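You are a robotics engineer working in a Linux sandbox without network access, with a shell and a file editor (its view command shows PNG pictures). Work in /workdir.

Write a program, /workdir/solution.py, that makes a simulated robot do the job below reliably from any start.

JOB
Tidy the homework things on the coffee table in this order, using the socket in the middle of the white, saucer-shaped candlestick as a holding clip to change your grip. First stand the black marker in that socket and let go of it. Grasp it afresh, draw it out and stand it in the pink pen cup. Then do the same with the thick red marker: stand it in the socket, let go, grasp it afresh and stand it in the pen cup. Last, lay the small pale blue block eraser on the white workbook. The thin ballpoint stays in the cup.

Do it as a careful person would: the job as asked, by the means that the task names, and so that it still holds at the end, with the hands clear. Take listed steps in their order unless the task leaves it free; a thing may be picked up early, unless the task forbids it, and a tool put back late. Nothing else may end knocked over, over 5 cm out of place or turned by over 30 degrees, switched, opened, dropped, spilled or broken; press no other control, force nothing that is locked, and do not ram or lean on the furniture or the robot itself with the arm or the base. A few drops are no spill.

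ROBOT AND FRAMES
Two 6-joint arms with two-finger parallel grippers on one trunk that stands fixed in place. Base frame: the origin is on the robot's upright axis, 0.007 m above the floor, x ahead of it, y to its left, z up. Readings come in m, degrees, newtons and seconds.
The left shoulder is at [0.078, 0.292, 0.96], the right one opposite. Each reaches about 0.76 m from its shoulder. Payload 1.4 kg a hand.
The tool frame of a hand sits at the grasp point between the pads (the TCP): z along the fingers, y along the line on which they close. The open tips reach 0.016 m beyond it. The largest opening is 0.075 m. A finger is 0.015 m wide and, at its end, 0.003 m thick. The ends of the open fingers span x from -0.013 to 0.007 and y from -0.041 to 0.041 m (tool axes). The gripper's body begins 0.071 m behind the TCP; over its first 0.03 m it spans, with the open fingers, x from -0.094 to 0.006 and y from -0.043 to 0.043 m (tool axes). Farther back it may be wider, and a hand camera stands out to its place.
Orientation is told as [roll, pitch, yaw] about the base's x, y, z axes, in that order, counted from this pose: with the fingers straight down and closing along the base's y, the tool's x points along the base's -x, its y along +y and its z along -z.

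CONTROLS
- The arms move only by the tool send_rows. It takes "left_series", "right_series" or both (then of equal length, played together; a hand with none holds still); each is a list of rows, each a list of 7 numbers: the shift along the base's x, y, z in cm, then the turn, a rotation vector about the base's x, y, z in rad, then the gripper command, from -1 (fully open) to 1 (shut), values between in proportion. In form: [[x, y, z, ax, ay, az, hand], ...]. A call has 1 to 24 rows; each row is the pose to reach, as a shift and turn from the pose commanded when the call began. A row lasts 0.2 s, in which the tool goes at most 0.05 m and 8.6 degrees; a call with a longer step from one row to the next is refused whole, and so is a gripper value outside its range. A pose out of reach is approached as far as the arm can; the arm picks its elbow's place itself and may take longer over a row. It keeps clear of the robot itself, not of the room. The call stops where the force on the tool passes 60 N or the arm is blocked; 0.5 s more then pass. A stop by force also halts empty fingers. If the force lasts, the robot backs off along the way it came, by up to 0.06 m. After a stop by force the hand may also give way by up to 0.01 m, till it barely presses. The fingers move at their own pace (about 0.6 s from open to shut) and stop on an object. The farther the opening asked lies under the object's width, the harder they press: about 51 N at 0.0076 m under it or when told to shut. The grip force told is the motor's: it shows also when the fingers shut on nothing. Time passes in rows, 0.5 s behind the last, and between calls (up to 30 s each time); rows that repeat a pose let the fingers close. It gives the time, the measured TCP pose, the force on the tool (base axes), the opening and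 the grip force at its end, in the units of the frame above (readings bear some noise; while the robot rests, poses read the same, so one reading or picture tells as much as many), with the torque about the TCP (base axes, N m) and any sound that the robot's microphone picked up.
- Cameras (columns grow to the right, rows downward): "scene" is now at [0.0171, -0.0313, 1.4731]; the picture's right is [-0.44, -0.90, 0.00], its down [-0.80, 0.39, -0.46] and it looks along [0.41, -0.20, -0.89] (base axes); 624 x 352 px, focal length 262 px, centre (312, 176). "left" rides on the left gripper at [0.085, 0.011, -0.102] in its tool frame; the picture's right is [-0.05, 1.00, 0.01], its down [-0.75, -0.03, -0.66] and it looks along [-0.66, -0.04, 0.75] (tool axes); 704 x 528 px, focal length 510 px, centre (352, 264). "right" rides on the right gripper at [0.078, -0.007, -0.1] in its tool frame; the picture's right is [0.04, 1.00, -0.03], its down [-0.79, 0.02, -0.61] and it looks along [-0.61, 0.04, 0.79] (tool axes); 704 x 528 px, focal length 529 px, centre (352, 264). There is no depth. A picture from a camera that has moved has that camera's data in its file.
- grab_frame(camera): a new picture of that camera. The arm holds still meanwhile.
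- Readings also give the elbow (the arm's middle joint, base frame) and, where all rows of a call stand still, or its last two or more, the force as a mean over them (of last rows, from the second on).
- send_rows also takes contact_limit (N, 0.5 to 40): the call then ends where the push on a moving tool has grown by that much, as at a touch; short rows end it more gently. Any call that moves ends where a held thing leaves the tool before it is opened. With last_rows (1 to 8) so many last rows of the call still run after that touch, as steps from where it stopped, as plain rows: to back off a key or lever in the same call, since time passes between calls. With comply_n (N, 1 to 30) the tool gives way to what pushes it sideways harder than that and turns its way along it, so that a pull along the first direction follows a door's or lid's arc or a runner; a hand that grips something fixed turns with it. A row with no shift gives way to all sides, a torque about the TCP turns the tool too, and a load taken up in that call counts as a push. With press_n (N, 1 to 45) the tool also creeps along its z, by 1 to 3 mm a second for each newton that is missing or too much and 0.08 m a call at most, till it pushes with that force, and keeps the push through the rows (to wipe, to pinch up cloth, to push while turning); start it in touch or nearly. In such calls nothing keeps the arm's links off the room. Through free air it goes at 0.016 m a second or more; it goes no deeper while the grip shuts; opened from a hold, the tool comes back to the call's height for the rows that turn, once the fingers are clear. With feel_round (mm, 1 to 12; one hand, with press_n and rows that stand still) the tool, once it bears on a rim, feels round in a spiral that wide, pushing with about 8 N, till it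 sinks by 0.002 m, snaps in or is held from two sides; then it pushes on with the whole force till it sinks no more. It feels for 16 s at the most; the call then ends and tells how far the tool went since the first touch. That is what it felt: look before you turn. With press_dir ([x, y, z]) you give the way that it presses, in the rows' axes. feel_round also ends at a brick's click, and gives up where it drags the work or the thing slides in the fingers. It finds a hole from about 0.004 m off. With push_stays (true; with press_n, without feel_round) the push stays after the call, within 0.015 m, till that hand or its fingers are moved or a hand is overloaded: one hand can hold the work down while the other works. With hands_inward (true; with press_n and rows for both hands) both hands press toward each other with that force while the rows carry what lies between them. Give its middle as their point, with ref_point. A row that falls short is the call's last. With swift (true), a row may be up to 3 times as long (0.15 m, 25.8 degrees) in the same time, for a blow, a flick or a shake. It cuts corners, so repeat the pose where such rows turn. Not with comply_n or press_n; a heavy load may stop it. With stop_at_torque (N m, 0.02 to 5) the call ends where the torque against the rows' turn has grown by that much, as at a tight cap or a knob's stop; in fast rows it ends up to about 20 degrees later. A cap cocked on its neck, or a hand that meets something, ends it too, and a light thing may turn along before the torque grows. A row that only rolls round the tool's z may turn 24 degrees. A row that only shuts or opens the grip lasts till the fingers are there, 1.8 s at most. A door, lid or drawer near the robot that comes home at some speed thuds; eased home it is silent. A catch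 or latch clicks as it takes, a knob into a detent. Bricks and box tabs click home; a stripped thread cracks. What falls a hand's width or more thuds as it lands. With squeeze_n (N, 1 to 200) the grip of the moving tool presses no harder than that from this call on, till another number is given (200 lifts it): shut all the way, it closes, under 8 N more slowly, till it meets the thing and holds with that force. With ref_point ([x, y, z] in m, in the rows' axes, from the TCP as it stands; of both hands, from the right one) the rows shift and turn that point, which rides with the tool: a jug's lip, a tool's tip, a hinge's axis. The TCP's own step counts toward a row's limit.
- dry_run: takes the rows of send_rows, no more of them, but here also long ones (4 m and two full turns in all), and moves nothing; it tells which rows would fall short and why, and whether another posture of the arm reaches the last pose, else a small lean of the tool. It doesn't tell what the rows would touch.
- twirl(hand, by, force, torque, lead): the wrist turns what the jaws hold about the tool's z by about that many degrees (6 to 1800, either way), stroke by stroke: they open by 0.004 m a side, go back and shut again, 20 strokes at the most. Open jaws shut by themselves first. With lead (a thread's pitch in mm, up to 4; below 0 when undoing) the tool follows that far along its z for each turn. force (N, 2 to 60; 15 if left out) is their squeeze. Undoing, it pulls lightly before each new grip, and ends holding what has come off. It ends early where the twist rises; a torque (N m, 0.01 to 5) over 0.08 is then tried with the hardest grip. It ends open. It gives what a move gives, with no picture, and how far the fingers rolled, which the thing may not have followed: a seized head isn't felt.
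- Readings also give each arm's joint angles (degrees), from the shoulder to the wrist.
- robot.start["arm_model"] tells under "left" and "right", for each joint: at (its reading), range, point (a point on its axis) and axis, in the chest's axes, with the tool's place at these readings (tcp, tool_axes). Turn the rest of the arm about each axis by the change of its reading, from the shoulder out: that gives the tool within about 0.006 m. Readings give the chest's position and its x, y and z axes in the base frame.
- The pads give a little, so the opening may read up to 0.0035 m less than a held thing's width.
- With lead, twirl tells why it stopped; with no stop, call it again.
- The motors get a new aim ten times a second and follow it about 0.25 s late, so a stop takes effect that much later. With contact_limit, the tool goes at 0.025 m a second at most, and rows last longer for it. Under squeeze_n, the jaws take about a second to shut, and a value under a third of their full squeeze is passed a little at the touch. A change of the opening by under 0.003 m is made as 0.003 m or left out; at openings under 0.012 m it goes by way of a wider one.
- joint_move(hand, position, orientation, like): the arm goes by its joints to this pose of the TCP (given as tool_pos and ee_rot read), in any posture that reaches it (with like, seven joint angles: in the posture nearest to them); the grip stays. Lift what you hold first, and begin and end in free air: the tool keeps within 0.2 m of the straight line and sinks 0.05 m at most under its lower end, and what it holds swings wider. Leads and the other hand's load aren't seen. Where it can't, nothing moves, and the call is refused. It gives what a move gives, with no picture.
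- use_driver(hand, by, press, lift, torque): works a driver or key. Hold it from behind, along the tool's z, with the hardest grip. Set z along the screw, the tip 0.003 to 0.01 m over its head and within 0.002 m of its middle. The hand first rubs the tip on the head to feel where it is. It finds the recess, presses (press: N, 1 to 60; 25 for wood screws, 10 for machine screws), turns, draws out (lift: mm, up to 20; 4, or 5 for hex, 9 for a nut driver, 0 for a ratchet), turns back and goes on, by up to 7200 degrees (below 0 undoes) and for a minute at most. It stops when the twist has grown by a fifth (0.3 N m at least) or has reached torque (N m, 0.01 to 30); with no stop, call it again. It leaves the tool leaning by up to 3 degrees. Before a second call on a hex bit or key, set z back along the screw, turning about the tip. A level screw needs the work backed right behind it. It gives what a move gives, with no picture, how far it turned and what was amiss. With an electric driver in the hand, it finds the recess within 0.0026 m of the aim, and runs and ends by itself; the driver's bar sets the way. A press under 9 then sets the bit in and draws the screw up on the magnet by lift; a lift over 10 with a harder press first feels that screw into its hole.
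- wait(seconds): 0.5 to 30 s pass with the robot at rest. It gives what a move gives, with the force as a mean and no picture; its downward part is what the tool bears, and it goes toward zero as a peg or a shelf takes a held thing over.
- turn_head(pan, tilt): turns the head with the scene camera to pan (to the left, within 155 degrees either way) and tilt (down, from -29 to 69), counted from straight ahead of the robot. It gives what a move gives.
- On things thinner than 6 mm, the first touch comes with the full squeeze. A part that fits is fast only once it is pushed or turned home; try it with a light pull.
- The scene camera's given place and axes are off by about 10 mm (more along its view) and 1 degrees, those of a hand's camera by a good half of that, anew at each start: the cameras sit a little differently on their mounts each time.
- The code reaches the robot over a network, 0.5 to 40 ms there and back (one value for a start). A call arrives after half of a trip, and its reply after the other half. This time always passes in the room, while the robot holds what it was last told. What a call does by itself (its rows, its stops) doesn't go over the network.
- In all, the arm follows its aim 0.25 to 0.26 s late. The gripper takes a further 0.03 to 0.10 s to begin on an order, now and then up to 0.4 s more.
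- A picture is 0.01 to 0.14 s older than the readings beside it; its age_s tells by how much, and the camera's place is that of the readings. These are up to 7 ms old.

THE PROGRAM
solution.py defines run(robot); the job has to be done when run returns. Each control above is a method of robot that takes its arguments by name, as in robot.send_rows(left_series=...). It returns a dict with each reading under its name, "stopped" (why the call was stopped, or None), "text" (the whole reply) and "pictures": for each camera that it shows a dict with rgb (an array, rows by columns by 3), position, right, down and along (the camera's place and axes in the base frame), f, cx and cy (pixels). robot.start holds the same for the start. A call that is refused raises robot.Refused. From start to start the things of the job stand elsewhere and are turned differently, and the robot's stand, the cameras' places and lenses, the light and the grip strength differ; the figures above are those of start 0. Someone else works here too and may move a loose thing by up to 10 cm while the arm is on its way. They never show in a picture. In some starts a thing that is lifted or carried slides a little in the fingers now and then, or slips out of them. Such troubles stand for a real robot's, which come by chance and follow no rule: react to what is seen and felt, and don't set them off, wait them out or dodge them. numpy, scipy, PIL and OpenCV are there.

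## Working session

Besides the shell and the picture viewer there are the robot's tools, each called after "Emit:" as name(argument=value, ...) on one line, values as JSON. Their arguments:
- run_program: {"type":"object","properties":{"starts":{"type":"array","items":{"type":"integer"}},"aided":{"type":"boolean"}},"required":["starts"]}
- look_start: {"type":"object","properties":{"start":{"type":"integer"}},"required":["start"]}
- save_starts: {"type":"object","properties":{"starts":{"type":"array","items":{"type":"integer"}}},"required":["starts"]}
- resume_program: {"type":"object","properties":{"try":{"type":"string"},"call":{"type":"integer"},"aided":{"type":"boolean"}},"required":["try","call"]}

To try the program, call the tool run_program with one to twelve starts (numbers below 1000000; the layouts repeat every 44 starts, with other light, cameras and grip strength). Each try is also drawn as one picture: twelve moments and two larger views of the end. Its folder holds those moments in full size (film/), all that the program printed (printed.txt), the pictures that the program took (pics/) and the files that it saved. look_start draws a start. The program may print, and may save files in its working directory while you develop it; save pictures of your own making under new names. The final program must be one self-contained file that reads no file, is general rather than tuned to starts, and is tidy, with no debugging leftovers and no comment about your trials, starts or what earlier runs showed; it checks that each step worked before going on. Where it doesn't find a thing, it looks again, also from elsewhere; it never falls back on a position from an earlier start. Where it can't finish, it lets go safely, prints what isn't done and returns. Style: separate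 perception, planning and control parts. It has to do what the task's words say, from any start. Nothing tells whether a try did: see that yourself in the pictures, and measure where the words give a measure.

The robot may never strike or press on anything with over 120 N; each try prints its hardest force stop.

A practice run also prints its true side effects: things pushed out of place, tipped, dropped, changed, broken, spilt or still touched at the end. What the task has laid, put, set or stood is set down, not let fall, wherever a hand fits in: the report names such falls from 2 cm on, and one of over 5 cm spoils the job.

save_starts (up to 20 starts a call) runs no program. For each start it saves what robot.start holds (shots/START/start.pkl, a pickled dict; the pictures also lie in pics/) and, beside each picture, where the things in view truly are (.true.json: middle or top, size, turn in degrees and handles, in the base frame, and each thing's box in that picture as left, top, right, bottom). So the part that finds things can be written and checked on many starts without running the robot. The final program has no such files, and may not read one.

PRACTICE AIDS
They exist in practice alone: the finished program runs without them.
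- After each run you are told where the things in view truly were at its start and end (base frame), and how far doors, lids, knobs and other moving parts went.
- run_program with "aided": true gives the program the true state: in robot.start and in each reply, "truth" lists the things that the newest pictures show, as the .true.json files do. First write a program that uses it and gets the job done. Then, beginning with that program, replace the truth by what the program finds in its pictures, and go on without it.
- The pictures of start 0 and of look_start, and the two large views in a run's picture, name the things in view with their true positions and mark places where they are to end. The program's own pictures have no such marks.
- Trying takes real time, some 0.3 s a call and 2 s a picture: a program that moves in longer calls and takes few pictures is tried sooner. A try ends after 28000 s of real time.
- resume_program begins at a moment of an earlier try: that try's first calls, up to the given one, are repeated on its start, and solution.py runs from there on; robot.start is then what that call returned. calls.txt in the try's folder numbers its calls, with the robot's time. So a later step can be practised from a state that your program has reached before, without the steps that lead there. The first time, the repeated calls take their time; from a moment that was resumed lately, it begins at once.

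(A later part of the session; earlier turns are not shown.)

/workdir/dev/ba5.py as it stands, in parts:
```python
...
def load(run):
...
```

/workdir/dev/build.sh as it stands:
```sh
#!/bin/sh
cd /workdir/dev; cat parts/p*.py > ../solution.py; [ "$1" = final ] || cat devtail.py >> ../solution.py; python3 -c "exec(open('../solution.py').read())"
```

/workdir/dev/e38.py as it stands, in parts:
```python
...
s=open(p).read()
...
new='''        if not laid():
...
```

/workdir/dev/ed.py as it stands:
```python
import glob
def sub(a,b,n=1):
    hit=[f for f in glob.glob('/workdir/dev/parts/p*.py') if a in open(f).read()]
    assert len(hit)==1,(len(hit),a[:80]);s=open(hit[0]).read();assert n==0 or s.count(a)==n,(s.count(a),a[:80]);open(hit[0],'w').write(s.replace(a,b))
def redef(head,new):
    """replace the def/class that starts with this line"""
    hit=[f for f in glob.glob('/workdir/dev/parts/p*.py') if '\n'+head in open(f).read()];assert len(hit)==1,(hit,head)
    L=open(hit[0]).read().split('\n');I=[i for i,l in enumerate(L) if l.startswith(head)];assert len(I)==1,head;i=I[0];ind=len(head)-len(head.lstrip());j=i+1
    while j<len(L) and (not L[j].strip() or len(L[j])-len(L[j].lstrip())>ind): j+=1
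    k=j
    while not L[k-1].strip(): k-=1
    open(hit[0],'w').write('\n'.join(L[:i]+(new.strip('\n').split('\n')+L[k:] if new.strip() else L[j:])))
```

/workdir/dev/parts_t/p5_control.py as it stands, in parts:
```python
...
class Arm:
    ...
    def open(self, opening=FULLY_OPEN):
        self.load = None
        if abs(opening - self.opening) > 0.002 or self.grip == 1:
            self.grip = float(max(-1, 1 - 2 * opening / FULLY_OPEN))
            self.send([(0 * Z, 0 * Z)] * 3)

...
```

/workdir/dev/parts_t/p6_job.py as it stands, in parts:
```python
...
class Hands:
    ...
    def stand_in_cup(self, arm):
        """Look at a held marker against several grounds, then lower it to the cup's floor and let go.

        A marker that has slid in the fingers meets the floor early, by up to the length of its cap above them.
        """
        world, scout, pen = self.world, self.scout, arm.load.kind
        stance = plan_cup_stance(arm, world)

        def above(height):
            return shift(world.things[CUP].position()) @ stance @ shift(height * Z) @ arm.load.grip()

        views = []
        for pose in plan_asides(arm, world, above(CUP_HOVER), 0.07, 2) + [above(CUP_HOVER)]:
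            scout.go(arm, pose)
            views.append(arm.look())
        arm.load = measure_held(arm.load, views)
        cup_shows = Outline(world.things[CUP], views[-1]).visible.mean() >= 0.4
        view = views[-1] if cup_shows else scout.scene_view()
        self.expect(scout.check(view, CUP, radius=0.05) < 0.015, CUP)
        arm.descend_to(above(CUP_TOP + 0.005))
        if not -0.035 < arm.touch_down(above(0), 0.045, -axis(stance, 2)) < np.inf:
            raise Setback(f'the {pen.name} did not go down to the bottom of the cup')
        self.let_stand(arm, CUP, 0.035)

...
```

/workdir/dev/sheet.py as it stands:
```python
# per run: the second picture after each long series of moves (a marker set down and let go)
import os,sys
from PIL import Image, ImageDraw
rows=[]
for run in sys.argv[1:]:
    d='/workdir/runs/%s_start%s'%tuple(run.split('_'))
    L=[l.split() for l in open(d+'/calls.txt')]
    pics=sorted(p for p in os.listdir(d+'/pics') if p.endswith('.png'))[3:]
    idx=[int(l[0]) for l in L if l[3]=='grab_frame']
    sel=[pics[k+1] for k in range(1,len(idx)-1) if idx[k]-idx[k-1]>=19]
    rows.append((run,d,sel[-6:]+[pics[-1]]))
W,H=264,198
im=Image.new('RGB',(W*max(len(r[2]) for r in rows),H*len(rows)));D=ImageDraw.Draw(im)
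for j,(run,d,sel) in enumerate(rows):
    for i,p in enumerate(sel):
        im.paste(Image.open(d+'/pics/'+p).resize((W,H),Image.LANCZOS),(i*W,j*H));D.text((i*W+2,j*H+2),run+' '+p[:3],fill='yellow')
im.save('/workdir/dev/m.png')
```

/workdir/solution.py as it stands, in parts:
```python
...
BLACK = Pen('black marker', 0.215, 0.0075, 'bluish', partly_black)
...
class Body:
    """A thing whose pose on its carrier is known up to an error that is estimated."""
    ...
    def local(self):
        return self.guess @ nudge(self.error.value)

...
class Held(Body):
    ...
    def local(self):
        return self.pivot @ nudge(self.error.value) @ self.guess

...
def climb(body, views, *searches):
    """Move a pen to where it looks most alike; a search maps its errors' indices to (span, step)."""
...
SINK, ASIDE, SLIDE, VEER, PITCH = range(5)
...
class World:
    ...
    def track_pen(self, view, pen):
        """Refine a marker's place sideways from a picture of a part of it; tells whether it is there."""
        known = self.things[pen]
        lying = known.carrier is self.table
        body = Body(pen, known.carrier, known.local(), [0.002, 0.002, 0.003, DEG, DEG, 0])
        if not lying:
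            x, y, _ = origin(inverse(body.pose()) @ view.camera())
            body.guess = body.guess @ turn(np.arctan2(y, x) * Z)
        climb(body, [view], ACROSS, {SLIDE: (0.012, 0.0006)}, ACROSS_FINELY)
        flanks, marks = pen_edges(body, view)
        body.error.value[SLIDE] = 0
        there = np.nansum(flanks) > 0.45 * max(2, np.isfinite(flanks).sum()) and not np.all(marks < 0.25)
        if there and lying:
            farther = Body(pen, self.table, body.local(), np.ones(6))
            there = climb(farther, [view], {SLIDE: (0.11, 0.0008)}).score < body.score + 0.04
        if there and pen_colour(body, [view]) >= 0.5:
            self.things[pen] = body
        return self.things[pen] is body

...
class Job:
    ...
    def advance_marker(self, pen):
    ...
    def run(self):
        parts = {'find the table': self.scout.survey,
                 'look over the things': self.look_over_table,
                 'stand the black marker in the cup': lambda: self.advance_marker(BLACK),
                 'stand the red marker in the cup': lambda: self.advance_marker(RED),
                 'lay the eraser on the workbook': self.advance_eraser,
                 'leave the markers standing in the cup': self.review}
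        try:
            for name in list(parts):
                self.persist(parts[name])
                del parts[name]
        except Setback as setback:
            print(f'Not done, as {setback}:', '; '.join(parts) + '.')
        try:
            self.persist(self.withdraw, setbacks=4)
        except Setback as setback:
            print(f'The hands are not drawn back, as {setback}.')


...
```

```bash
cd /workdir/dev && python3 -c "
import numpy as np
np.set_printoptions(precision=1,suppress=True,linewidth=200)
for f in('parts','parts_t'):
    A=np.load('/tmp/cup_%s.npy'%f);B=A[(A[:,2]<-4)|(A[:,3]<7)|(A[:,4]<-3)];print(np.c_[B[:,0]%44,B])
"; sed -n '/def margin/,/^    def \|^class /p' parts/p1_geometry.py
```

```text
[[ 16.   16.    1.   -7.6  24.4   4.7   6.  -55. ]
 [ 31.  163.    1.   -4.8  23.6   5.3  30.  -55. ]
 [ 35.  211.    1.   -8.1  25.9   8.5   3.2 -55. ]
 [ 41.  217.    1.   -4.9  30.3   7.5  15.3 -55. ]
 [ 39.  259.    1.  -10.7   0.3   5.3  23.8 -55. ]
 [ 35.  343.    1.   -5.3  27.1   9.4  45.  -55. ]
 [  2.  354.    1.  -10.4   0.8   5.6  22.  -55. ]
 [ 20.  372.    1.   -7.6  24.3   2.2  35.5 -55. ]
 [ 24.  376.    1.   -4.7  17.4  -1.8  13.3 -55. ]
 [ 39.  391.    1.   -5.1  23.7   6.2  12.9 -55. ]
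 [ 39.  435.    1.  -10.8   1.    6.7  11.9 -55. ]]
[[ 10.   54.    1.   -4.7  21.5   2.4  12.7 -55. ]
 [ 10.  142.    1.  -58.3  10.8   1.1 -32.   10. ]
 [ 35.  211.    1.   -0.9   4.   -4.1   4.2  20. ]
 [ 41.  217.    1.   -4.3   9.9  -4.5  20.1 -55. ]
 [ 39.  259.    1.   -4.   13.4  -1.   20.9 -55. ]
 [ 27.  335.    0.    6.5  29.5  -3.5  16.3  20. ]
 [ 35.  343.    1.    3.9   5.4  -4.5  14.5  20. ]
 [ 20.  372.    1.    0.2  10.9  -4.2   4.4  20. ]
 [ 39.  391.    1.   -4.4  21.7   4.1  12.9 -55. ]
 [ 39.  435.    1.   -7.7   9.3  -5.4  25.8 -55. ]]
    def margin(self, q):
        """Roughly how far the tool can still go before a joint ends or the arm meets the stand."""
        azimuth, shoulder, elbow, pitch, yaw, roll = np.moveaxis(q - self.joint_error, -1, 0) / DEG
        straightest = np.minimum(q[..., 2], elbow * DEG)
        stretch = (UPPER_ARM + FOREARM) * (1 - np.cos(straightest / 2)) - 0.002 - 0.03 * (straightest <= 0)
        inward_limit = INWARD_LIMIT((shoulder + 1, elbow + 0.5))
        ends = [0.22 * (inward_limit + SIDES[self.side] * azimuth), 0.25 * (100 - abs(azimuth)),
                0.25 * (118 - shoulder), 0.25 * (shoulder + 5), 0.25 * (125 - elbow),
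                0.15 * (88 - abs(pitch - 13.8)), 0.15 * (80 - abs(yaw)), 0.12 * (ROLL_LIMIT - abs(roll))]
        return np.minimum(stretch, np.min(ends, 0) * DEG)

    def droop(self, q):
```

```bash
cd /workdir/dev && rm -rf parts_t && cat > e40.py <<'EOF'
from ed import *
sub("A marker that has slid in the fingers meets the floor early, by up to the length of its cap above them.","A marker that has slid in the fingers may meet the floor a few centimetres early.")
sub("""                 'lay the eraser on the workbook': self.advance_eraser,
""","""                 'keep the black marker in the cup': lambda: self.advance_marker(BLACK),
                 'lay the eraser on the workbook': self.advance_eraser,
""")
sub('''            farther = Body(pen, self.table, body.local(), np.ones(6))
            piece_missing = np.any(flanks.reshape(-1, 2).max(1) < 0.3)
            there = not piece_missing and climb(farther, [view], {SLIDE: (0.11, 0.0008)}).score < body.score + 0.04
''','''            farther = climb(Body(pen, self.table, body.local(), np.ones(6)), [view], {SLIDE: (0.11, 0.0008)})
            piece_missing = np.any(flanks.reshape(-1, 2).max(1) < 0.3)
            there = farther.score < body.score + 0.04 and not piece_missing
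''')
EOF
python3 e40.py && ./build.sh final && python3 lint.py | tail -1; cp ../solution.py final_v16.py; rm -rf parts_v16; cp -r parts parts_v16; md5sum ../solution.py; diff final_v15.py final_v16.py | grep -c '^[<>]'
```

```text
2404 lines; >110: 14 max 117
1fab1ab0bc5c82cf2931cdc9382120bc  ../solution.py
26
```

Emit:
run_program(starts=[6546,6549,6522,6542,6532,6551,6514,6528,6553])

```text
start 6546: the program ran to its end; ended at 739 s after 429 calls; force stops 0; side effects: none; picture: runs/072_start6546/film.png
truly, at the start (base frame, m): marker middle [0.254, 0.019, 0.435], turned -97.0 degrees; white candlestick top [0.422, 0.228, 0.432], turned -7.0 degrees; marker middle [0.248, -0.004, 0.435], turned -97.0 degrees; eraser middle [0.318, 0.21, 0.44], turned 125.0 degrees; workbook middle [0.496, -0.219, 0.434], turned 70.0 degrees; ballpoint pen middle [0.443, 0.065, 0.514], turned -97.0 degrees; pen cup middle [0.423, 0.067, 0.49], turned -97.0 degrees; enamel candlestick middle [0.434, 0.227, 0.444], turned -7.0 degrees; glass middle [0.618, 0.436, 0.492], turned -97.0 degrees; coffee table middle [0.414, 0.088, 0.215], turned -98.0 degrees
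truly, at the end (base frame, m): marker middle [0.429, 0.056, 0.539], turned 38.0 degrees; white candlestick top [0.424, 0.227, 0.432], turned -6.0 degrees; marker middle [0.425, 0.08, 0.524], turned 69.0 degrees; eraser middle [0.5, -0.221, 0.454], turned -40.0 degrees; workbook middle [0.496, -0.219, 0.434], turned 70.0 degrees

start 6549: the program ran to its end; ended at 657 s after 386 calls; force stops 0; side effects: none; picture: runs/072_start6549/film.png
truly, at the start (base frame, m): marker middle [0.379, -0.081, 0.462], turned -97.0 degrees; white candlestick top [0.568, 0.178, 0.46], turned -7.0 degrees; marker middle [0.383, -0.011, 0.462], turned -97.0 degrees; eraser middle [0.394, 0.125, 0.468], turned 43.0 degrees; workbook middle [0.524, -0.245, 0.462], turned 173.0 degrees; enamel candlestick middle [0.58, 0.177, 0.472], turned -7.0 degrees; ballpoint pen middle [0.555, -0.009, 0.541], turned 99.0 degrees; pen cup middle [0.574, -0.005, 0.517], turned 99.0 degrees; coffee table middle [0.559, 0.038, 0.231], turned -98.0 degrees; glass middle [0.776, 0.405, 0.52], turned -97.0 degrees
truly, at the end (base frame, m): marker middle [0.599, -0.004, 0.56], turned -5.0 degrees; white candlestick top [0.57, 0.177, 0.46], turned -7.0 degrees; marker middle [0.552, 0.007, 0.55], turned -11.0 degrees; eraser middle [0.527, -0.244, 0.482], turned -17.0 degrees; workbook middle [0.524, -0.245, 0.462], turned 173.0 degrees
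Trying again: the eraser slipped out of the fingers.

start 6522: the program ran to its end; ended at 725 s after 449 calls; force stops 0; side effects: none; picture: runs/072_start6522/film.png
truly, at the start (base frame, m): marker middle [0.419, -0.103, 0.45], turned -97.0 degrees; white candlestick top [0.59, 0.109, 0.448], turned -7.0 degrees; marker middle [0.41, -0.079, 0.45], turned -97.0 degrees; eraser middle [0.398, 0.092, 0.455], turned 129.0 degrees; workbook middle [0.566, -0.342, 0.45], turned -177.0 degrees; enamel candlestick middle [0.603, 0.108, 0.46], turned -7.0 degrees; ballpoint pen middle [0.587, -0.087, 0.529], turned 107.0 degrees; pen cup middle [0.606, -0.08, 0.505], turned 108.0 degrees; coffee table middle [0.582, -0.031, 0.225], turned -98.0 degrees
truly, at the end (base frame, m): marker middle [0.587, -0.058, 0.553], turned -21.0 degrees; white candlestick top [0.58, 0.106, 0.448], turned -7.0 degrees; marker middle [0.614, -0.078, 0.539], turned 112.0 degrees; eraser middle [0.572, -0.338, 0.469], turned 74.0 degrees; workbook middle [0.566, -0.342, 0.45], turned -177.0 degrees
Trying again: the black marker is not seen where it was.

start 6542: the program ran to its end; ended at 689 s after 430 calls; force stops 0; side effects: none; picture: runs/072_start6542/film.png
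truly, at the start (base frame, m): marker middle [0.303, 0.041, 0.456], turned -95.0 degrees; white candlestick top [0.483, 0.306, 0.454], turned -5.0 degrees; marker middle [0.304, 0.111, 0.456], turned -95.0 degrees; eraser middle [0.322, 0.198, 0.461], turned -143.0 degrees; workbook middle [0.559, -0.122, 0.456], turned 90.0 degrees; enamel candlestick middle [0.496, 0.305, 0.466], turned -5.0 degrees; ballpoint pen middle [0.509, 0.144, 0.535], turned -96.0 degrees; pen cup middle [0.49, 0.145, 0.511], turned -95.0 degrees; coffee table middle [0.479, 0.166, 0.225], turned -96.0 degrees
truly, at the end (base frame, m): marker middle [0.516, 0.135, 0.558], turned 52.0 degrees; white candlestick top [0.492, 0.3, 0.454], turned -3.0 degrees; marker middle [0.504, 0.168, 0.545], turned 81.0 degrees; eraser middle [0.564, -0.119, 0.475], turned 119.0 degrees; workbook middle [0.559, -0.122, 0.456], turned 90.0 degrees
Trying again: the pen cup is not seen where it was.
Trying again: the candlestick is not seen where it was.
Trying again: the eraser is not seen where it was.

start 6532: the program ran to its end; ended at 616 s after 359 calls; force stops 0; side effects: none; picture: runs/072_start6532/film.png
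truly, at the start (base frame, m): marker middle [0.386, -0.045, 0.45], turned -89.0 degrees; white candlestick top [0.536, 0.235, 0.448], turned 1.0 degrees; marker middle [0.38, 0.024, 0.45], turned -89.0 degrees; eraser middle [0.456, 0.137, 0.457], turned 123.0 degrees; workbook middle [0.576, -0.207, 0.45], turned -165.0 degrees; ballpoint pen middle [0.563, 0.077, 0.53], turned -2.0 degrees; enamel candlestick middle [0.549, 0.235, 0.46], turned 1.0 degrees; pen cup middle [0.564, 0.057, 0.506], turned -1.0 degrees; coffee table middle [0.547, 0.095, 0.222], turned -91.0 degrees; glass middle [0.709, 0.482, 0.508], turned -89.0 degrees
truly, at the end (base frame, m): marker middle [0.54, 0.041, 0.553], turned -49.0 degrees; white candlestick top [0.538, 0.235, 0.448], turned 1.0 degrees; pen cup top [0.564, 0.057, 0.447], turned -1.0 degrees; marker middle [0.591, 0.062, 0.539], turned -22.0 degrees; eraser middle [0.58, -0.205, 0.471], turned -35.0 degrees; workbook middle [0.576, -0.207, 0.45], turned -165.0 degrees; round speaker pairing button middle [0.186, -0.829, 0.478], slid to -0.0 (shut 0.0, open 0.002)
truly, parts that move: round speaker pairing button slides from 0 (shut) to 2 (open) mm: -0 at the start, -0 to -0 on the way, -0 at the end

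start 6551: the program ran to its end; ended at 719 s after 451 calls; force stops 0; side effects: none; picture: runs/072_start6551/film.png
truly, at the start (base frame, m): marker middle [0.44, -0.066, 0.433], turned -90.0 degrees; white candlestick top [0.581, 0.162, 0.431], turned 0.0 degrees; pen cup top [0.602, 0.002, 0.43], turned -90.0 degrees; marker middle [0.436, -0.09, 0.433], turned -90.0 degrees; eraser middle [0.424, 0.009, 0.439], turned -19.0 degrees; workbook middle [0.608, -0.315, 0.433], turned -95.0 degrees; ballpoint pen middle [0.622, 0.003, 0.512], turned -90.0 degrees; pen cup middle [0.602, 0.002, 0.488], turned -90.0 degrees; enamel candlestick middle [0.593, 0.162, 0.443], turned 0.0 degrees; coffee table middle [0.59, 0.022, 0.214], turned -91.0 degrees
truly, at the end (base frame, m): marker middle [0.581, 0.013, 0.532], turned -17.0 degrees; white candlestick top [0.577, 0.161, 0.431], turned 0.0 degrees; marker middle [0.606, -0.009, 0.522], turned -21.0 degrees; eraser middle [0.61, -0.316, 0.453], turned -84.0 degrees; workbook middle [0.608, -0.315, 0.433], turned -95.0 degrees

start 6514: the program ran to its end; ended at 622 s after 361 calls; force stops 0; side effects: none; picture: runs/072_start6514/film.png
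truly, at the start (base frame, m): marker middle [0.399, -0.133, 0.461], turned -92.0 degrees; white candlestick top [0.563, 0.141, 0.459], turned -2.0 degrees; marker middle [0.396, -0.063, 0.461], turned -92.0 degrees; eraser middle [0.424, 0.029, 0.467], turned 142.0 degrees; workbook middle [0.615, -0.333, 0.46], turned 170.0 degrees; ballpoint pen middle [0.601, -0.042, 0.54], turned -75.0 degrees; pen cup middle [0.582, -0.048, 0.516], turned -74.0 degrees; enamel candlestick middle [0.576, 0.14, 0.471], turned -2.0 degrees; coffee table middle [0.567, 0.001, 0.231], turned -93.0 degrees
truly, at the end (base frame, m): marker middle [0.596, -0.057, 0.565], turned 123.0 degrees; white candlestick top [0.565, 0.14, 0.459], turned -2.0 degrees; pen cup top [0.584, -0.049, 0.457], turned -74.0 degrees; marker middle [0.578, -0.023, 0.549], turned -23.0 degrees; eraser middle [0.619, -0.334, 0.481], turned 80.0 degrees; workbook middle [0.615, -0.333, 0.46], turned 170.0 degrees

start 6528: the program ran to its end; ended at 732 s after 437 calls; force stops 0; side effects: none; picture: runs/072_start6528/film.png
truly, at the start (base frame, m): marker middle [0.417, -0.069, 0.426], turned -90.0 degrees; white candlestick top [0.562, 0.157, 0.424], turned 0.0 degrees; marker middle [0.413, -0.093, 0.426], turned -90.0 degrees; eraser middle [0.407, 0.115, 0.431], turned 87.0 degrees; workbook middle [0.614, -0.288, 0.425], turned -171.0 degrees; ballpoint pen middle [0.563, -0.002, 0.505], turned 43.0 degrees; pen cup middle [0.577, -0.016, 0.481], turned 44.0 degrees; enamel candlestick middle [0.574, 0.157, 0.436], turned 0.0 degrees; coffee table middle [0.568, 0.017, 0.206], turned -92.0 degrees
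truly, at the end (base frame, m): marker middle [0.587, -0.01, 0.53], turned 102.0 degrees; white candlestick top [0.579, 0.153, 0.424], turned 0.0 degrees; eraser middle [0.619, -0.291, 0.445], turned -80.0 degrees; workbook middle [0.615, -0.288, 0.425], turned -171.0 degrees

start 6553: the program ran to its end; ended at 632 s after 392 calls; force stops 0; side effects: none; picture: runs/072_start6553/film.png
truly, at the start (base frame, m): marker middle [0.46, -0.065, 0.448], turned -87.0 degrees; white candlestick top [0.601, 0.219, 0.445], turned 3.0 degrees; marker middle [0.452, 0.003, 0.448], turned -87.0 degrees; eraser middle [0.46, 0.078, 0.453], turned 103.0 degrees; workbook middle [0.654, -0.263, 0.447], turned 146.0 degrees; ballpoint pen middle [0.612, 0.03, 0.527], turned 140.0 degrees; pen cup middle [0.624, 0.045, 0.503], turned 140.0 degrees; enamel candlestick middle [0.613, 0.22, 0.457], turned 3.0 degrees; coffee table middle [0.616, 0.08, 0.219], turned -89.0 degrees
truly, at the end (base frame, m): marker middle [0.638, 0.066, 0.547], turned 86.0 degrees; white candlestick top [0.6, 0.221, 0.445], turned 2.0 degrees; marker middle [0.635, 0.033, 0.537], turned 145.0 degrees; eraser middle [0.63, -0.248, 0.467], turned 77.0 degrees; workbook middle [0.654, -0.263, 0.447], turned 146.0 degrees
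Trying again: the black marker is not seen where it was.
```

```bash
cd /workdir; md5sum solution.py dev/final_v16.py; wc -l solution.py; cd dev; python3 sheet.py 072_6528; ls
```

```text
1fab1ab0bc5c82cf2931cdc9382120bc  solution.py
1fab1ab0bc5c82cf2931cdc9382120bc  dev/final_v16.py
2403 solution.py
ba
ba.py
ba2.py
ba3.py
ba4.py
ba5.py
ba6.py
ba7.py
base.py
blk.py
box2.py
boxpose.py
build.sh
cols.pkl
data
devtail.py
dump.py
e1.py
e10.py
e11.py
e12.py
e13.py
e14.py
e15.py
e16.py
e17.py
e18.py
e19.py
e2.py
e20.py
e21.py
e22.py
e23.py
e24.py
e25.py
e26.py
e27.py
e28.py
e29.py
e3.py
e30.py
e31.py
e32.py
e33.py
e34.py
e35.py
e36.py
e37.py
e38.py
e39.py
e4.py
e40.py
e5.py
e6.py
e7.py
e8.py
e9.py
ed.py
eo.log
eo0.pkl
eo1.pkl
ev.py
feas.py
fin.py
final_v10.py
final_v11.py
final_v12.py
final_v13.py
final_v14.py
final_v15.py
final_v16.py
fr.py
fz.py
hv.py
inj1.py
inj2.py
inj3.py
inj4.py
inj5.py
inj6.py
inj7.py
inj8.py
ins.py
kin.py
lay.png
lib.py
lint.py
m.png
m0.png
m1.png
m2.png
mk_sq.py
mont.py
moves.py
o0
o1
o1.txt
ov.py
parts
parts_old
parts_v10
parts_v11
parts_v12
parts_v13
parts_v14
parts_v15
parts_v16
parts_v2
parts_v3
parts_v4
parts_v5
parts_v6
parts_v7
parts_v8
parts_v9
pens6381.pkl
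plot.py
pr1.py
pr2.py
pr3.py
probe.pkl
probe_tail.py
prof.py
qs.py
reach.py
replay.py
routes_parts.pkl
routes_parts_v13.pkl
s1.py
s2.py
s3.py
s4.py
s5.py
s6.py
sb.py
seq.py
seq2.py
sheet.py
short.py
shp.py
sim_all.py
sim_cup.py
sim_e.py
sim_r.py
st.py
steps.py
t13.py
t_6235.py
t_6235b.py
t_6235c.py
t_6381.py
t_6462.py
t_6502.py
t_balls.py
t_cal.py
t_cup.py
t_cup2.py
t_dev.py
t_drift.py
t_e2.py
t_e3.py
t_eo.py
t_eo2.py
t_eo3.py
t_eo4.py
t_er.py
t_err.py
t_ew.py
t_held.py
t_hole.py
t_jump.py
t_l2.py
t_l3.py
t_l4.py
t_lag.py
t_lag2.py
t_land.py
t_lie.py
t_log.py
t_mh.py
t_mh2.py
t_mh3.py
t_noise.py
t_paper.py
t_pen.py
t_plan.py
t_post.py
t_post2.py
t_prof.py
t_prof2.py
t_re.py
t_rev.py
t_rise.py
t_sc.py
t_scene.py
t_seq.py
t_shape.py
t_slip.py
t_sock.py
t_stand.py
t_thud.py
t_tr.py
t_tr2.py
t_tr3.py
t_ver.py
t_wb.py
t_wb0.py
t_wb2.py
t_wb3.py
t_wb4.py
t_wb5.py
t_wb6.py
t_wb7.py
t_wb8.py
t_x.py
tab.py
take.py
tp.py
tp0.txt
tp0n.txt
tp1.txt
tp1n.txt
tr.sh
tr2.sh
truth.py
v.py
v0.pkl
v_0.pkl
v_16.pkl
v_2.pkl
v_23.pkl
ver.log
ver.pkl
w.py
w_0.pkl
w_16.pkl
w_2.pkl
w_23.pkl
z.py
```

View /workdir/dev/m.png

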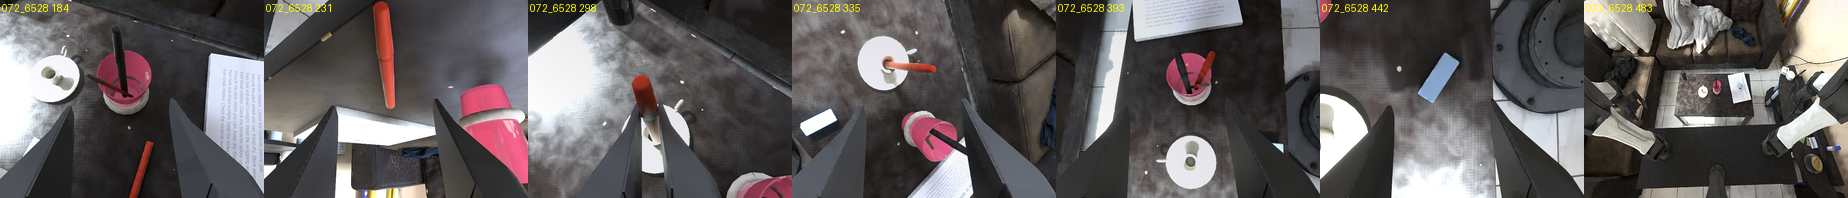

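```bash
cd /workdir/dev; cat sheet.py; ls /workdir /workdir/runs 2>/dev/null | tail -30
```

```text
# per run: the second picture after each long series of moves (a marker set down and let go)
import os,sys
from PIL import Image, ImageDraw
rows=[]
for run in sys.argv[1:]:
    d='/workdir/runs/%s_start%s'%tuple(run.split('_'))
    L=[l.split() for l in open(d+'/calls.txt')]
    pics=sorted(p for p in os.listdir(d+'/pics') if p.endswith('.png'))[3:]
    idx=[int(l[0]) for l in L if l[3]=='grab_frame']
    sel=[pics[k+1] for k in range(1,len(idx)-1) if idx[k]-idx[k-1]>=19]
    rows.append((run,d,sel[-6:]+[pics[-1]]))
W,H=264,198
im=Image.new('RGB',(W*max(len(r[2]) for r in rows),H*len(rows)));D=ImageDraw.Draw(im)
for j,(run,d,sel) in enumerate(rows):
    for i,p in enumerate(sel):
        im.paste(Image.open(d+'/pics/'+p).resize((W,H),Image.LANCZOS),(i*W,j*H));D.text((i*W+2,j*H+2),run+' '+p[:3],fill='yellow')
im.save('/workdir/dev/m.png')
069_start6484
069_start6485
069_start6486
069_start6487
069_start6492
069_start6494
069_start6498
069_start6499
070_start6501
070_start6502
070_start6503
070_start6504
070_start6505
070_start6507
070_start6508
070_start6509
070_start6510
071_start6478
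071_start6498
071_start6502
071_start6505
072_start6514
072_start6522
072_start6528
072_start6532
072_start6542
072_start6546
072_start6549
072_start6551
072_start6553
```

```bash
cd /workdir/dev; python3 sheet.py 069_6484 070_6503 070_6509
```

```text
(no output)
```

View /workdir/dev/m.png

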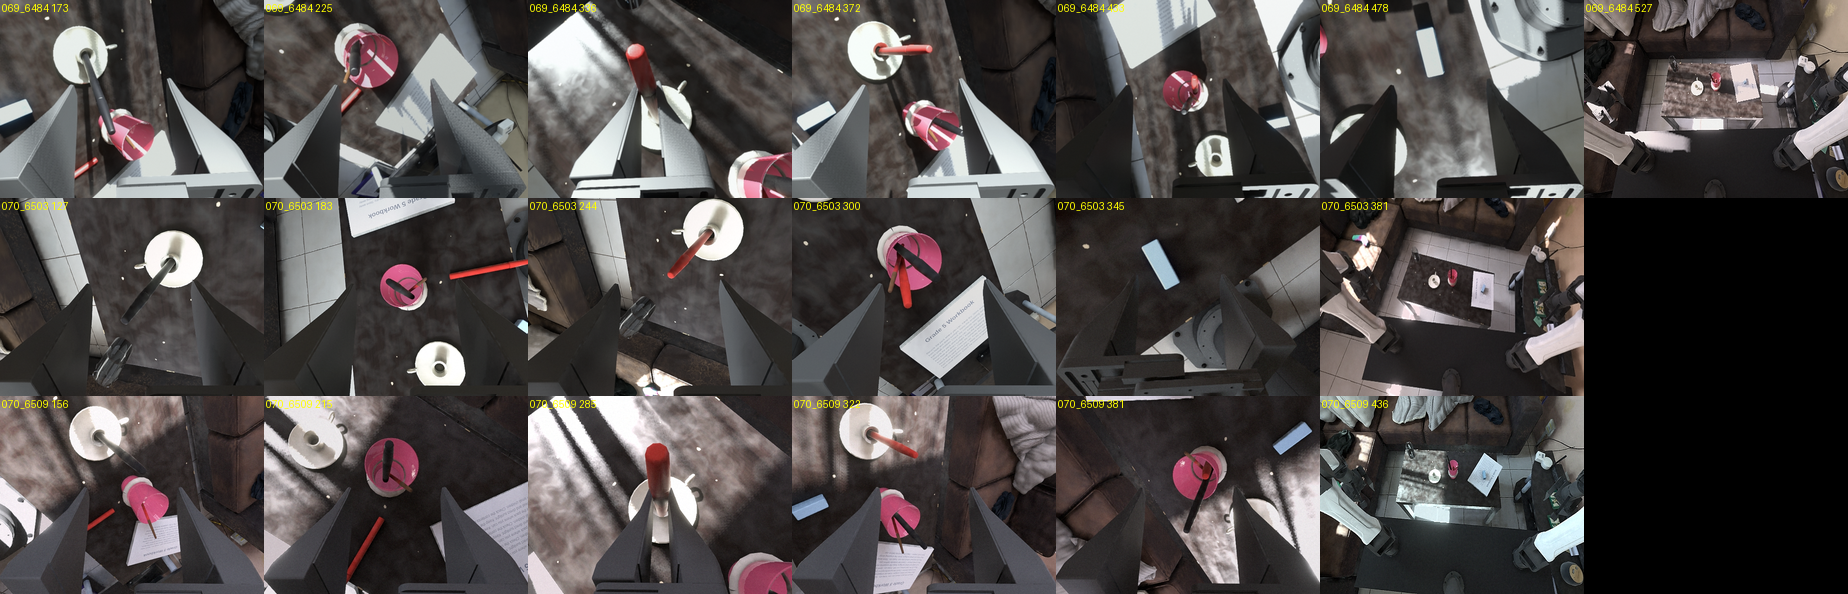

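```bash
cd /workdir/dev; ls ../runs/069_start6484/pics | grep png | awk -F_ '$1>=425 && $1<=450'; python3 - <<'E'
import os
from PIL import Image
d='/workdir/runs/069_start6484/pics/'
ps=[p for p in sorted(os.listdir(d)) if p.endswith('.png') and 425<=int(p[:3])<=450]
im=Image.new('RGB',(528*len(ps[:3]),396))
for i,p in enumerate(ps[:3]): im.paste(Image.open(d+p).resize((528,396)),(i*528,0))
im.save('/workdir/dev/m.png')
E
```

```text
431_left.png
433_left.png
437_right.png
441_left.png
444_left.png
```

View /workdir/dev/m.png

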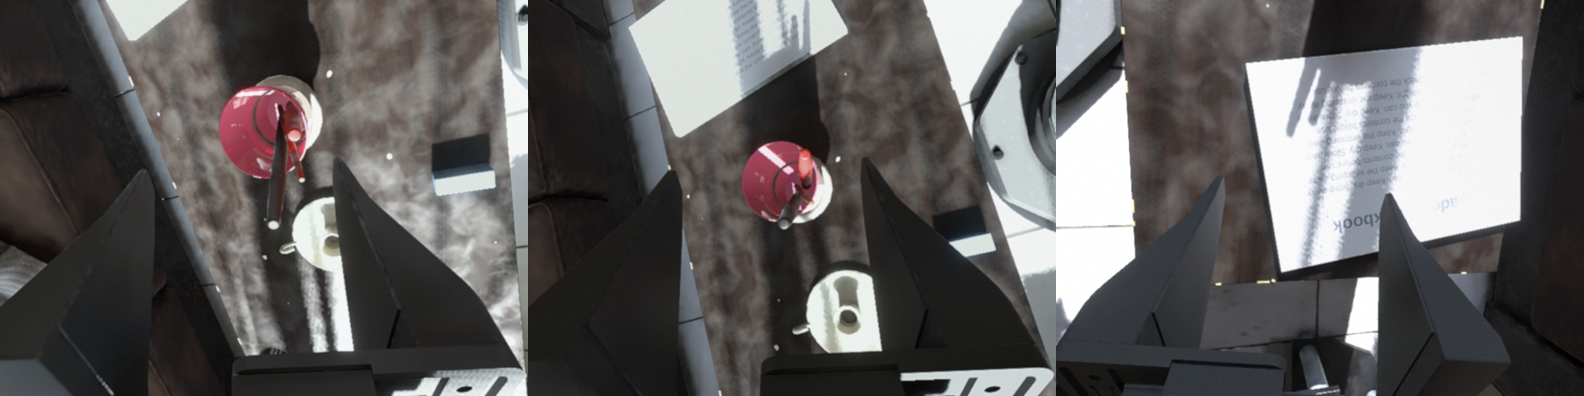

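Emit:
run_program(starts=[6556,6561,6566,6571,6577,6582,6587,6592,6598])

```text
start 6556: the program ran to its end; ended at 622 s after 369 calls; force stops 0; side effects: none; picture: runs/073_start6556/film.png
truly, at the start (base frame, m): marker middle [0.348, -0.032, 0.421], turned -89.0 degrees; white candlestick top [0.485, 0.196, 0.419], turned 1.0 degrees; marker middle [0.345, -0.057, 0.421], turned -89.0 degrees; eraser middle [0.364, 0.125, 0.427], turned -179.0 degrees; workbook middle [0.501, -0.282, 0.421], turned -35.0 degrees; ballpoint pen middle [0.497, 0.015, 0.5], turned 113.0 degrees; enamel candlestick middle [0.498, 0.197, 0.431], turned 1.0 degrees; pen cup middle [0.515, 0.023, 0.476], turned 114.0 degrees; glass middle [0.65, 0.425, 0.479], turned -89.0 degrees; coffee table middle [0.496, 0.056, 0.204], turned -91.0 degrees
truly, at the end (base frame, m): marker middle [0.512, 0.034, 0.525], turned 177.0 degrees; white candlestick top [0.487, 0.197, 0.419], turned 1.0 degrees; marker middle [0.514, 0.003, 0.507], turned 150.0 degrees; eraser middle [0.503, -0.282, 0.441], turned 135.0 degrees; workbook middle [0.502, -0.282, 0.421], turned -35.0 degrees
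Trying again: the red marker is not seen where it was.

start 6561: the program ran to its end; ended at 580 s after 348 calls; force stops 0; side effects: none; picture: runs/073_start6561/film.png
truly, at the start (base frame, m): marker middle [0.325, 0.062, 0.429], turned -88.0 degrees; white candlestick top [0.457, 0.294, 0.427], turned 2.0 degrees; marker middle [0.323, 0.038, 0.429], turned -88.0 degrees; eraser middle [0.354, 0.241, 0.434], turned -16.0 degrees; workbook middle [0.49, -0.188, 0.428], turned -149.0 degrees; enamel candlestick middle [0.469, 0.294, 0.439], turned 2.0 degrees; ballpoint pen middle [0.503, 0.137, 0.508], turned -88.0 degrees; pen cup middle [0.484, 0.135, 0.484], turned -88.0 degrees; glass middle [0.617, 0.527, 0.486], turned -88.0 degrees; coffee table middle [0.471, 0.154, 0.211], turned -89.0 degrees
truly, at the end (base frame, m): marker middle [0.483, 0.124, 0.533], turned -179.0 degrees; white candlestick top [0.457, 0.294, 0.427], turned 2.0 degrees; marker middle [0.484, 0.148, 0.518], turned 149.0 degrees; eraser middle [0.486, -0.188, 0.448], turned 180.0 degrees; workbook middle [0.49, -0.188, 0.428], turned -149.0 degrees

start 6566: the program ran to its end; ended at 669 s after 427 calls; force stops 0; side effects: none; picture: runs/073_start6566/film.png
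truly, at the start (base frame, m): marker middle [0.419, -0.103, 0.45], turned -97.0 degrees; white candlestick top [0.59, 0.109, 0.448], turned -7.0 degrees; marker middle [0.41, -0.079, 0.45], turned -97.0 degrees; eraser middle [0.398, 0.092, 0.455], turned 129.0 degrees; workbook middle [0.566, -0.342, 0.45], turned -177.0 degrees; enamel candlestick middle [0.603, 0.108, 0.46], turned -7.0 degrees; ballpoint pen middle [0.587, -0.087, 0.529], turned 107.0 degrees; pen cup middle [0.606, -0.08, 0.505], turned 108.0 degrees; coffee table middle [0.582, -0.031, 0.225], turned -98.0 degrees; glass middle [0.792, 0.326, 0.508], turned -97.0 degrees
truly, at the end (base frame, m): marker middle [0.596, -0.073, 0.554], turned -1.0 degrees; white candlestick top [0.584, 0.099, 0.448], turned -4.0 degrees; eraser middle [0.569, -0.346, 0.469], turned 72.0 degrees; workbook middle [0.568, -0.342, 0.45], turned -177.0 degrees
Trying again: the black marker is not seen where it was.

start 6571: the program ran to its end; ended at 749 s after 437 calls; force stops 0; side effects: none; picture: runs/073_start6571/film.png
truly, at the start (base frame, m): marker middle [0.317, 0.121, 0.432], turned -95.0 degrees; white candlestick top [0.475, 0.333, 0.43], turned -5.0 degrees; marker middle [0.311, 0.096, 0.432], turned -95.0 degrees; eraser middle [0.315, 0.303, 0.438], turned 179.0 degrees; workbook middle [0.532, -0.05, 0.431], turned -89.0 degrees; ballpoint pen middle [0.502, 0.171, 0.511], turned -95.0 degrees; pen cup middle [0.482, 0.172, 0.487], turned -95.0 degrees; enamel candlestick middle [0.487, 0.332, 0.442], turned -5.0 degrees; coffee table middle [0.472, 0.193, 0.216], turned -96.0 degrees
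truly, at the end (base frame, m): marker middle [0.481, 0.142, 0.535], turned 70.0 degrees; white candlestick top [0.472, 0.333, 0.43], turned -5.0 degrees; marker middle [0.481, 0.183, 0.521], turned 10.0 degrees; eraser middle [0.538, -0.049, 0.452], turned -39.0 degrees; workbook middle [0.532, -0.05, 0.431], turned -89.0 degrees
Trying again: the eraser is not seen where it was.
Trying again: the eraser is not seen where it was.

start 6577: the program ran to its end; ended at 636 s after 363 calls; force stops 0; side effects: none; picture: runs/073_start6577/film.png
truly, at the start (base frame, m): marker middle [0.269, 0.027, 0.419], turned -96.0 degrees; white candlestick top [0.433, 0.235, 0.416], turned -6.0 degrees; marker middle [0.263, 0.002, 0.419], turned -96.0 degrees; eraser middle [0.309, 0.122, 0.425], turned -30.0 degrees; workbook middle [0.383, -0.23, 0.418], turned 80.0 degrees; enamel candlestick middle [0.446, 0.234, 0.428], turned -6.0 degrees; ballpoint pen middle [0.455, 0.072, 0.498], turned -97.0 degrees; pen cup middle [0.436, 0.074, 0.474], turned -96.0 degrees; glass middle [0.625, 0.439, 0.476], turned -96.0 degrees; coffee table middle [0.426, 0.095, 0.202], turned -98.0 degrees
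truly, at the end (base frame, m): marker middle [0.416, 0.087, 0.516], turned 165.0 degrees; white candlestick top [0.433, 0.235, 0.416], turned -6.0 degrees; marker middle [0.435, 0.087, 0.508], turned -28.0 degrees; eraser middle [0.384, -0.228, 0.439], turned -70.0 degrees; workbook middle [0.383, -0.23, 0.418], turned 80.0 degrees
Trying again: the eraser is not seen where it was.

start 6582: the program ran to its end; ended at 548 s after 317 calls; force stops 0; side effects: none; picture: runs/073_start6582/film.png
truly, at the start (base frame, m): marker middle [0.378, -0.056, 0.421], turned -93.0 degrees; white candlestick top [0.53, 0.162, 0.419], turned -3.0 degrees; marker middle [0.373, -0.08, 0.421], turned -93.0 degrees; eraser middle [0.333, 0.033, 0.428], turned 154.0 degrees; workbook middle [0.595, -0.336, 0.421], turned -95.0 degrees; ballpoint pen middle [0.541, -0.015, 0.501], turned 76.0 degrees; pen cup middle [0.561, -0.018, 0.477], turned 77.0 degrees; enamel candlestick middle [0.543, 0.161, 0.431], turned -3.0 degrees; coffee table middle [0.531, 0.022, 0.204], turned -95.0 degrees
truly, at the end (base frame, m): marker middle [0.536, -0.004, 0.524], turned -5.0 degrees; white candlestick top [0.533, 0.161, 0.419], turned -3.0 degrees; pen cup top [0.561, -0.018, 0.418], turned 77.0 degrees; marker middle [0.566, -0.042, 0.509], turned 159.0 degrees; eraser middle [0.6, -0.336, 0.442], turned 96.0 degrees; workbook middle [0.595, -0.336, 0.421], turned -95.0 degrees

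start 6587: the program ran to its end; ended at 596 s after 358 calls; force stops 0; side effects: none; picture: runs/073_start6587/film.png
truly, at the start (base frame, m): marker middle [0.357, -0.104, 0.435], turned -92.0 degrees; white candlestick top [0.511, 0.12, 0.433], turned -2.0 degrees; marker middle [0.346, -0.081, 0.435], turned -92.0 degrees; eraser middle [0.411, 0.057, 0.441], turned -69.0 degrees; workbook middle [0.513, -0.368, 0.435], turned 157.0 degrees; ballpoint pen middle [0.536, -0.059, 0.514], turned -121.0 degrees; pen cup middle [0.519, -0.05, 0.49], turned -120.0 degrees; enamel candlestick middle [0.523, 0.12, 0.445], turned -2.0 degrees; coffee table middle [0.513, -0.02, 0.211], turned -94.0 degrees; glass middle [0.694, 0.351, 0.493], turned -92.0 degrees
truly, at the end (base frame, m): marker middle [0.491, -0.055, 0.538], turned 71.0 degrees; white candlestick top [0.512, 0.119, 0.433], turned -2.0 degrees; pen cup top [0.52, -0.05, 0.432], turned -120.0 degrees; marker middle [0.514, -0.025, 0.523], turned -162.0 degrees; eraser middle [0.518, -0.37, 0.455], turned -133.0 degrees; workbook middle [0.516, -0.369, 0.435], turned 157.0 degrees

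start 6592: the program ran to its end; ended at 533 s after 323 calls; force stops 0; side effects: none; picture: runs/073_start6592/film.png
truly, at the start (base frame, m): marker middle [0.323, 0.104, 0.44], turned -87.0 degrees; white candlestick top [0.455, 0.343, 0.437], turned 3.0 degrees; marker middle [0.31, 0.126, 0.44], turned -87.0 degrees; eraser middle [0.332, 0.169, 0.445], turned 97.0 degrees; workbook middle [0.554, -0.105, 0.439], turned 4.0 degrees; ballpoint pen middle [0.504, 0.186, 0.519], turned -87.0 degrees; pen cup middle [0.485, 0.185, 0.495], turned -87.0 degrees; enamel candlestick middle [0.468, 0.344, 0.45], turned 3.0 degrees; coffee table middle [0.471, 0.204, 0.213], turned -88.0 degrees; glass middle [0.616, 0.593, 0.497], turned -87.0 degrees
truly, at the end (base frame, m): marker middle [0.49, 0.171, 0.544], turned 152.0 degrees; white candlestick top [0.456, 0.343, 0.437], turned 3.0 degrees; marker middle [0.484, 0.193, 0.529], turned 119.0 degrees; eraser middle [0.532, -0.13, 0.459], turned 55.0 degrees; workbook middle [0.554, -0.105, 0.439], turned 4.0 degrees
Trying again: the eraser is not seen where it was.

start 6598: the program ran to its end; ended at 682 s after 391 calls; force stops 0; side effects: none; picture: runs/073_start6598/film.png
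truly, at the start (base frame, m): marker middle [0.262, -0.211, 0.446], turned -94.0 degrees; white candlestick top [0.438, 0.055, 0.444], turned -4.0 degrees; marker middle [0.263, -0.142, 0.446], turned -94.0 degrees; eraser middle [0.367, -0.096, 0.451], turned -52.0 degrees; workbook middle [0.481, -0.451, 0.446], turned -35.0 degrees; ballpoint pen middle [0.463, -0.098, 0.525], turned -60.0 degrees; pen cup middle [0.447, -0.109, 0.501], turned -59.0 degrees; enamel candlestick middle [0.45, 0.054, 0.456], turned -4.0 degrees; coffee table middle [0.436, -0.085, 0.217], turned -96.0 degrees
truly, at the end (base frame, m): marker middle [0.46, -0.135, 0.55], turned -51.0 degrees; white candlestick top [0.44, 0.054, 0.444], turned -4.0 degrees; pen cup top [0.447, -0.109, 0.443], turned -59.0 degrees; marker middle [0.441, -0.098, 0.536], turned -133.0 degrees; eraser middle [0.481, -0.451, 0.465], turned -106.0 degrees; workbook middle [0.481, -0.451, 0.446], turned -35.0 degrees
```

```bash
cd /workdir/dev; python3 sheet.py 073_6566 073_6556 073_6561 073_6571 073_6577; for s in 6556 6561 6566 6571 6577 6582 6587 6592 6598; do echo == $s; cat ../runs/073_start$s/printed.txt; done
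```

```text
== 6556
Trying again: the red marker is not seen where it was.
== 6561
== 6566
Trying again: the black marker is not seen where it was.
== 6571
Trying again: the eraser is not seen where it was.
Trying again: the eraser is not seen where it was.
== 6577
Trying again: the eraser is not seen where it was.
== 6582
== 6587
== 6592
Trying again: the eraser is not seen where it was.
== 6598
```

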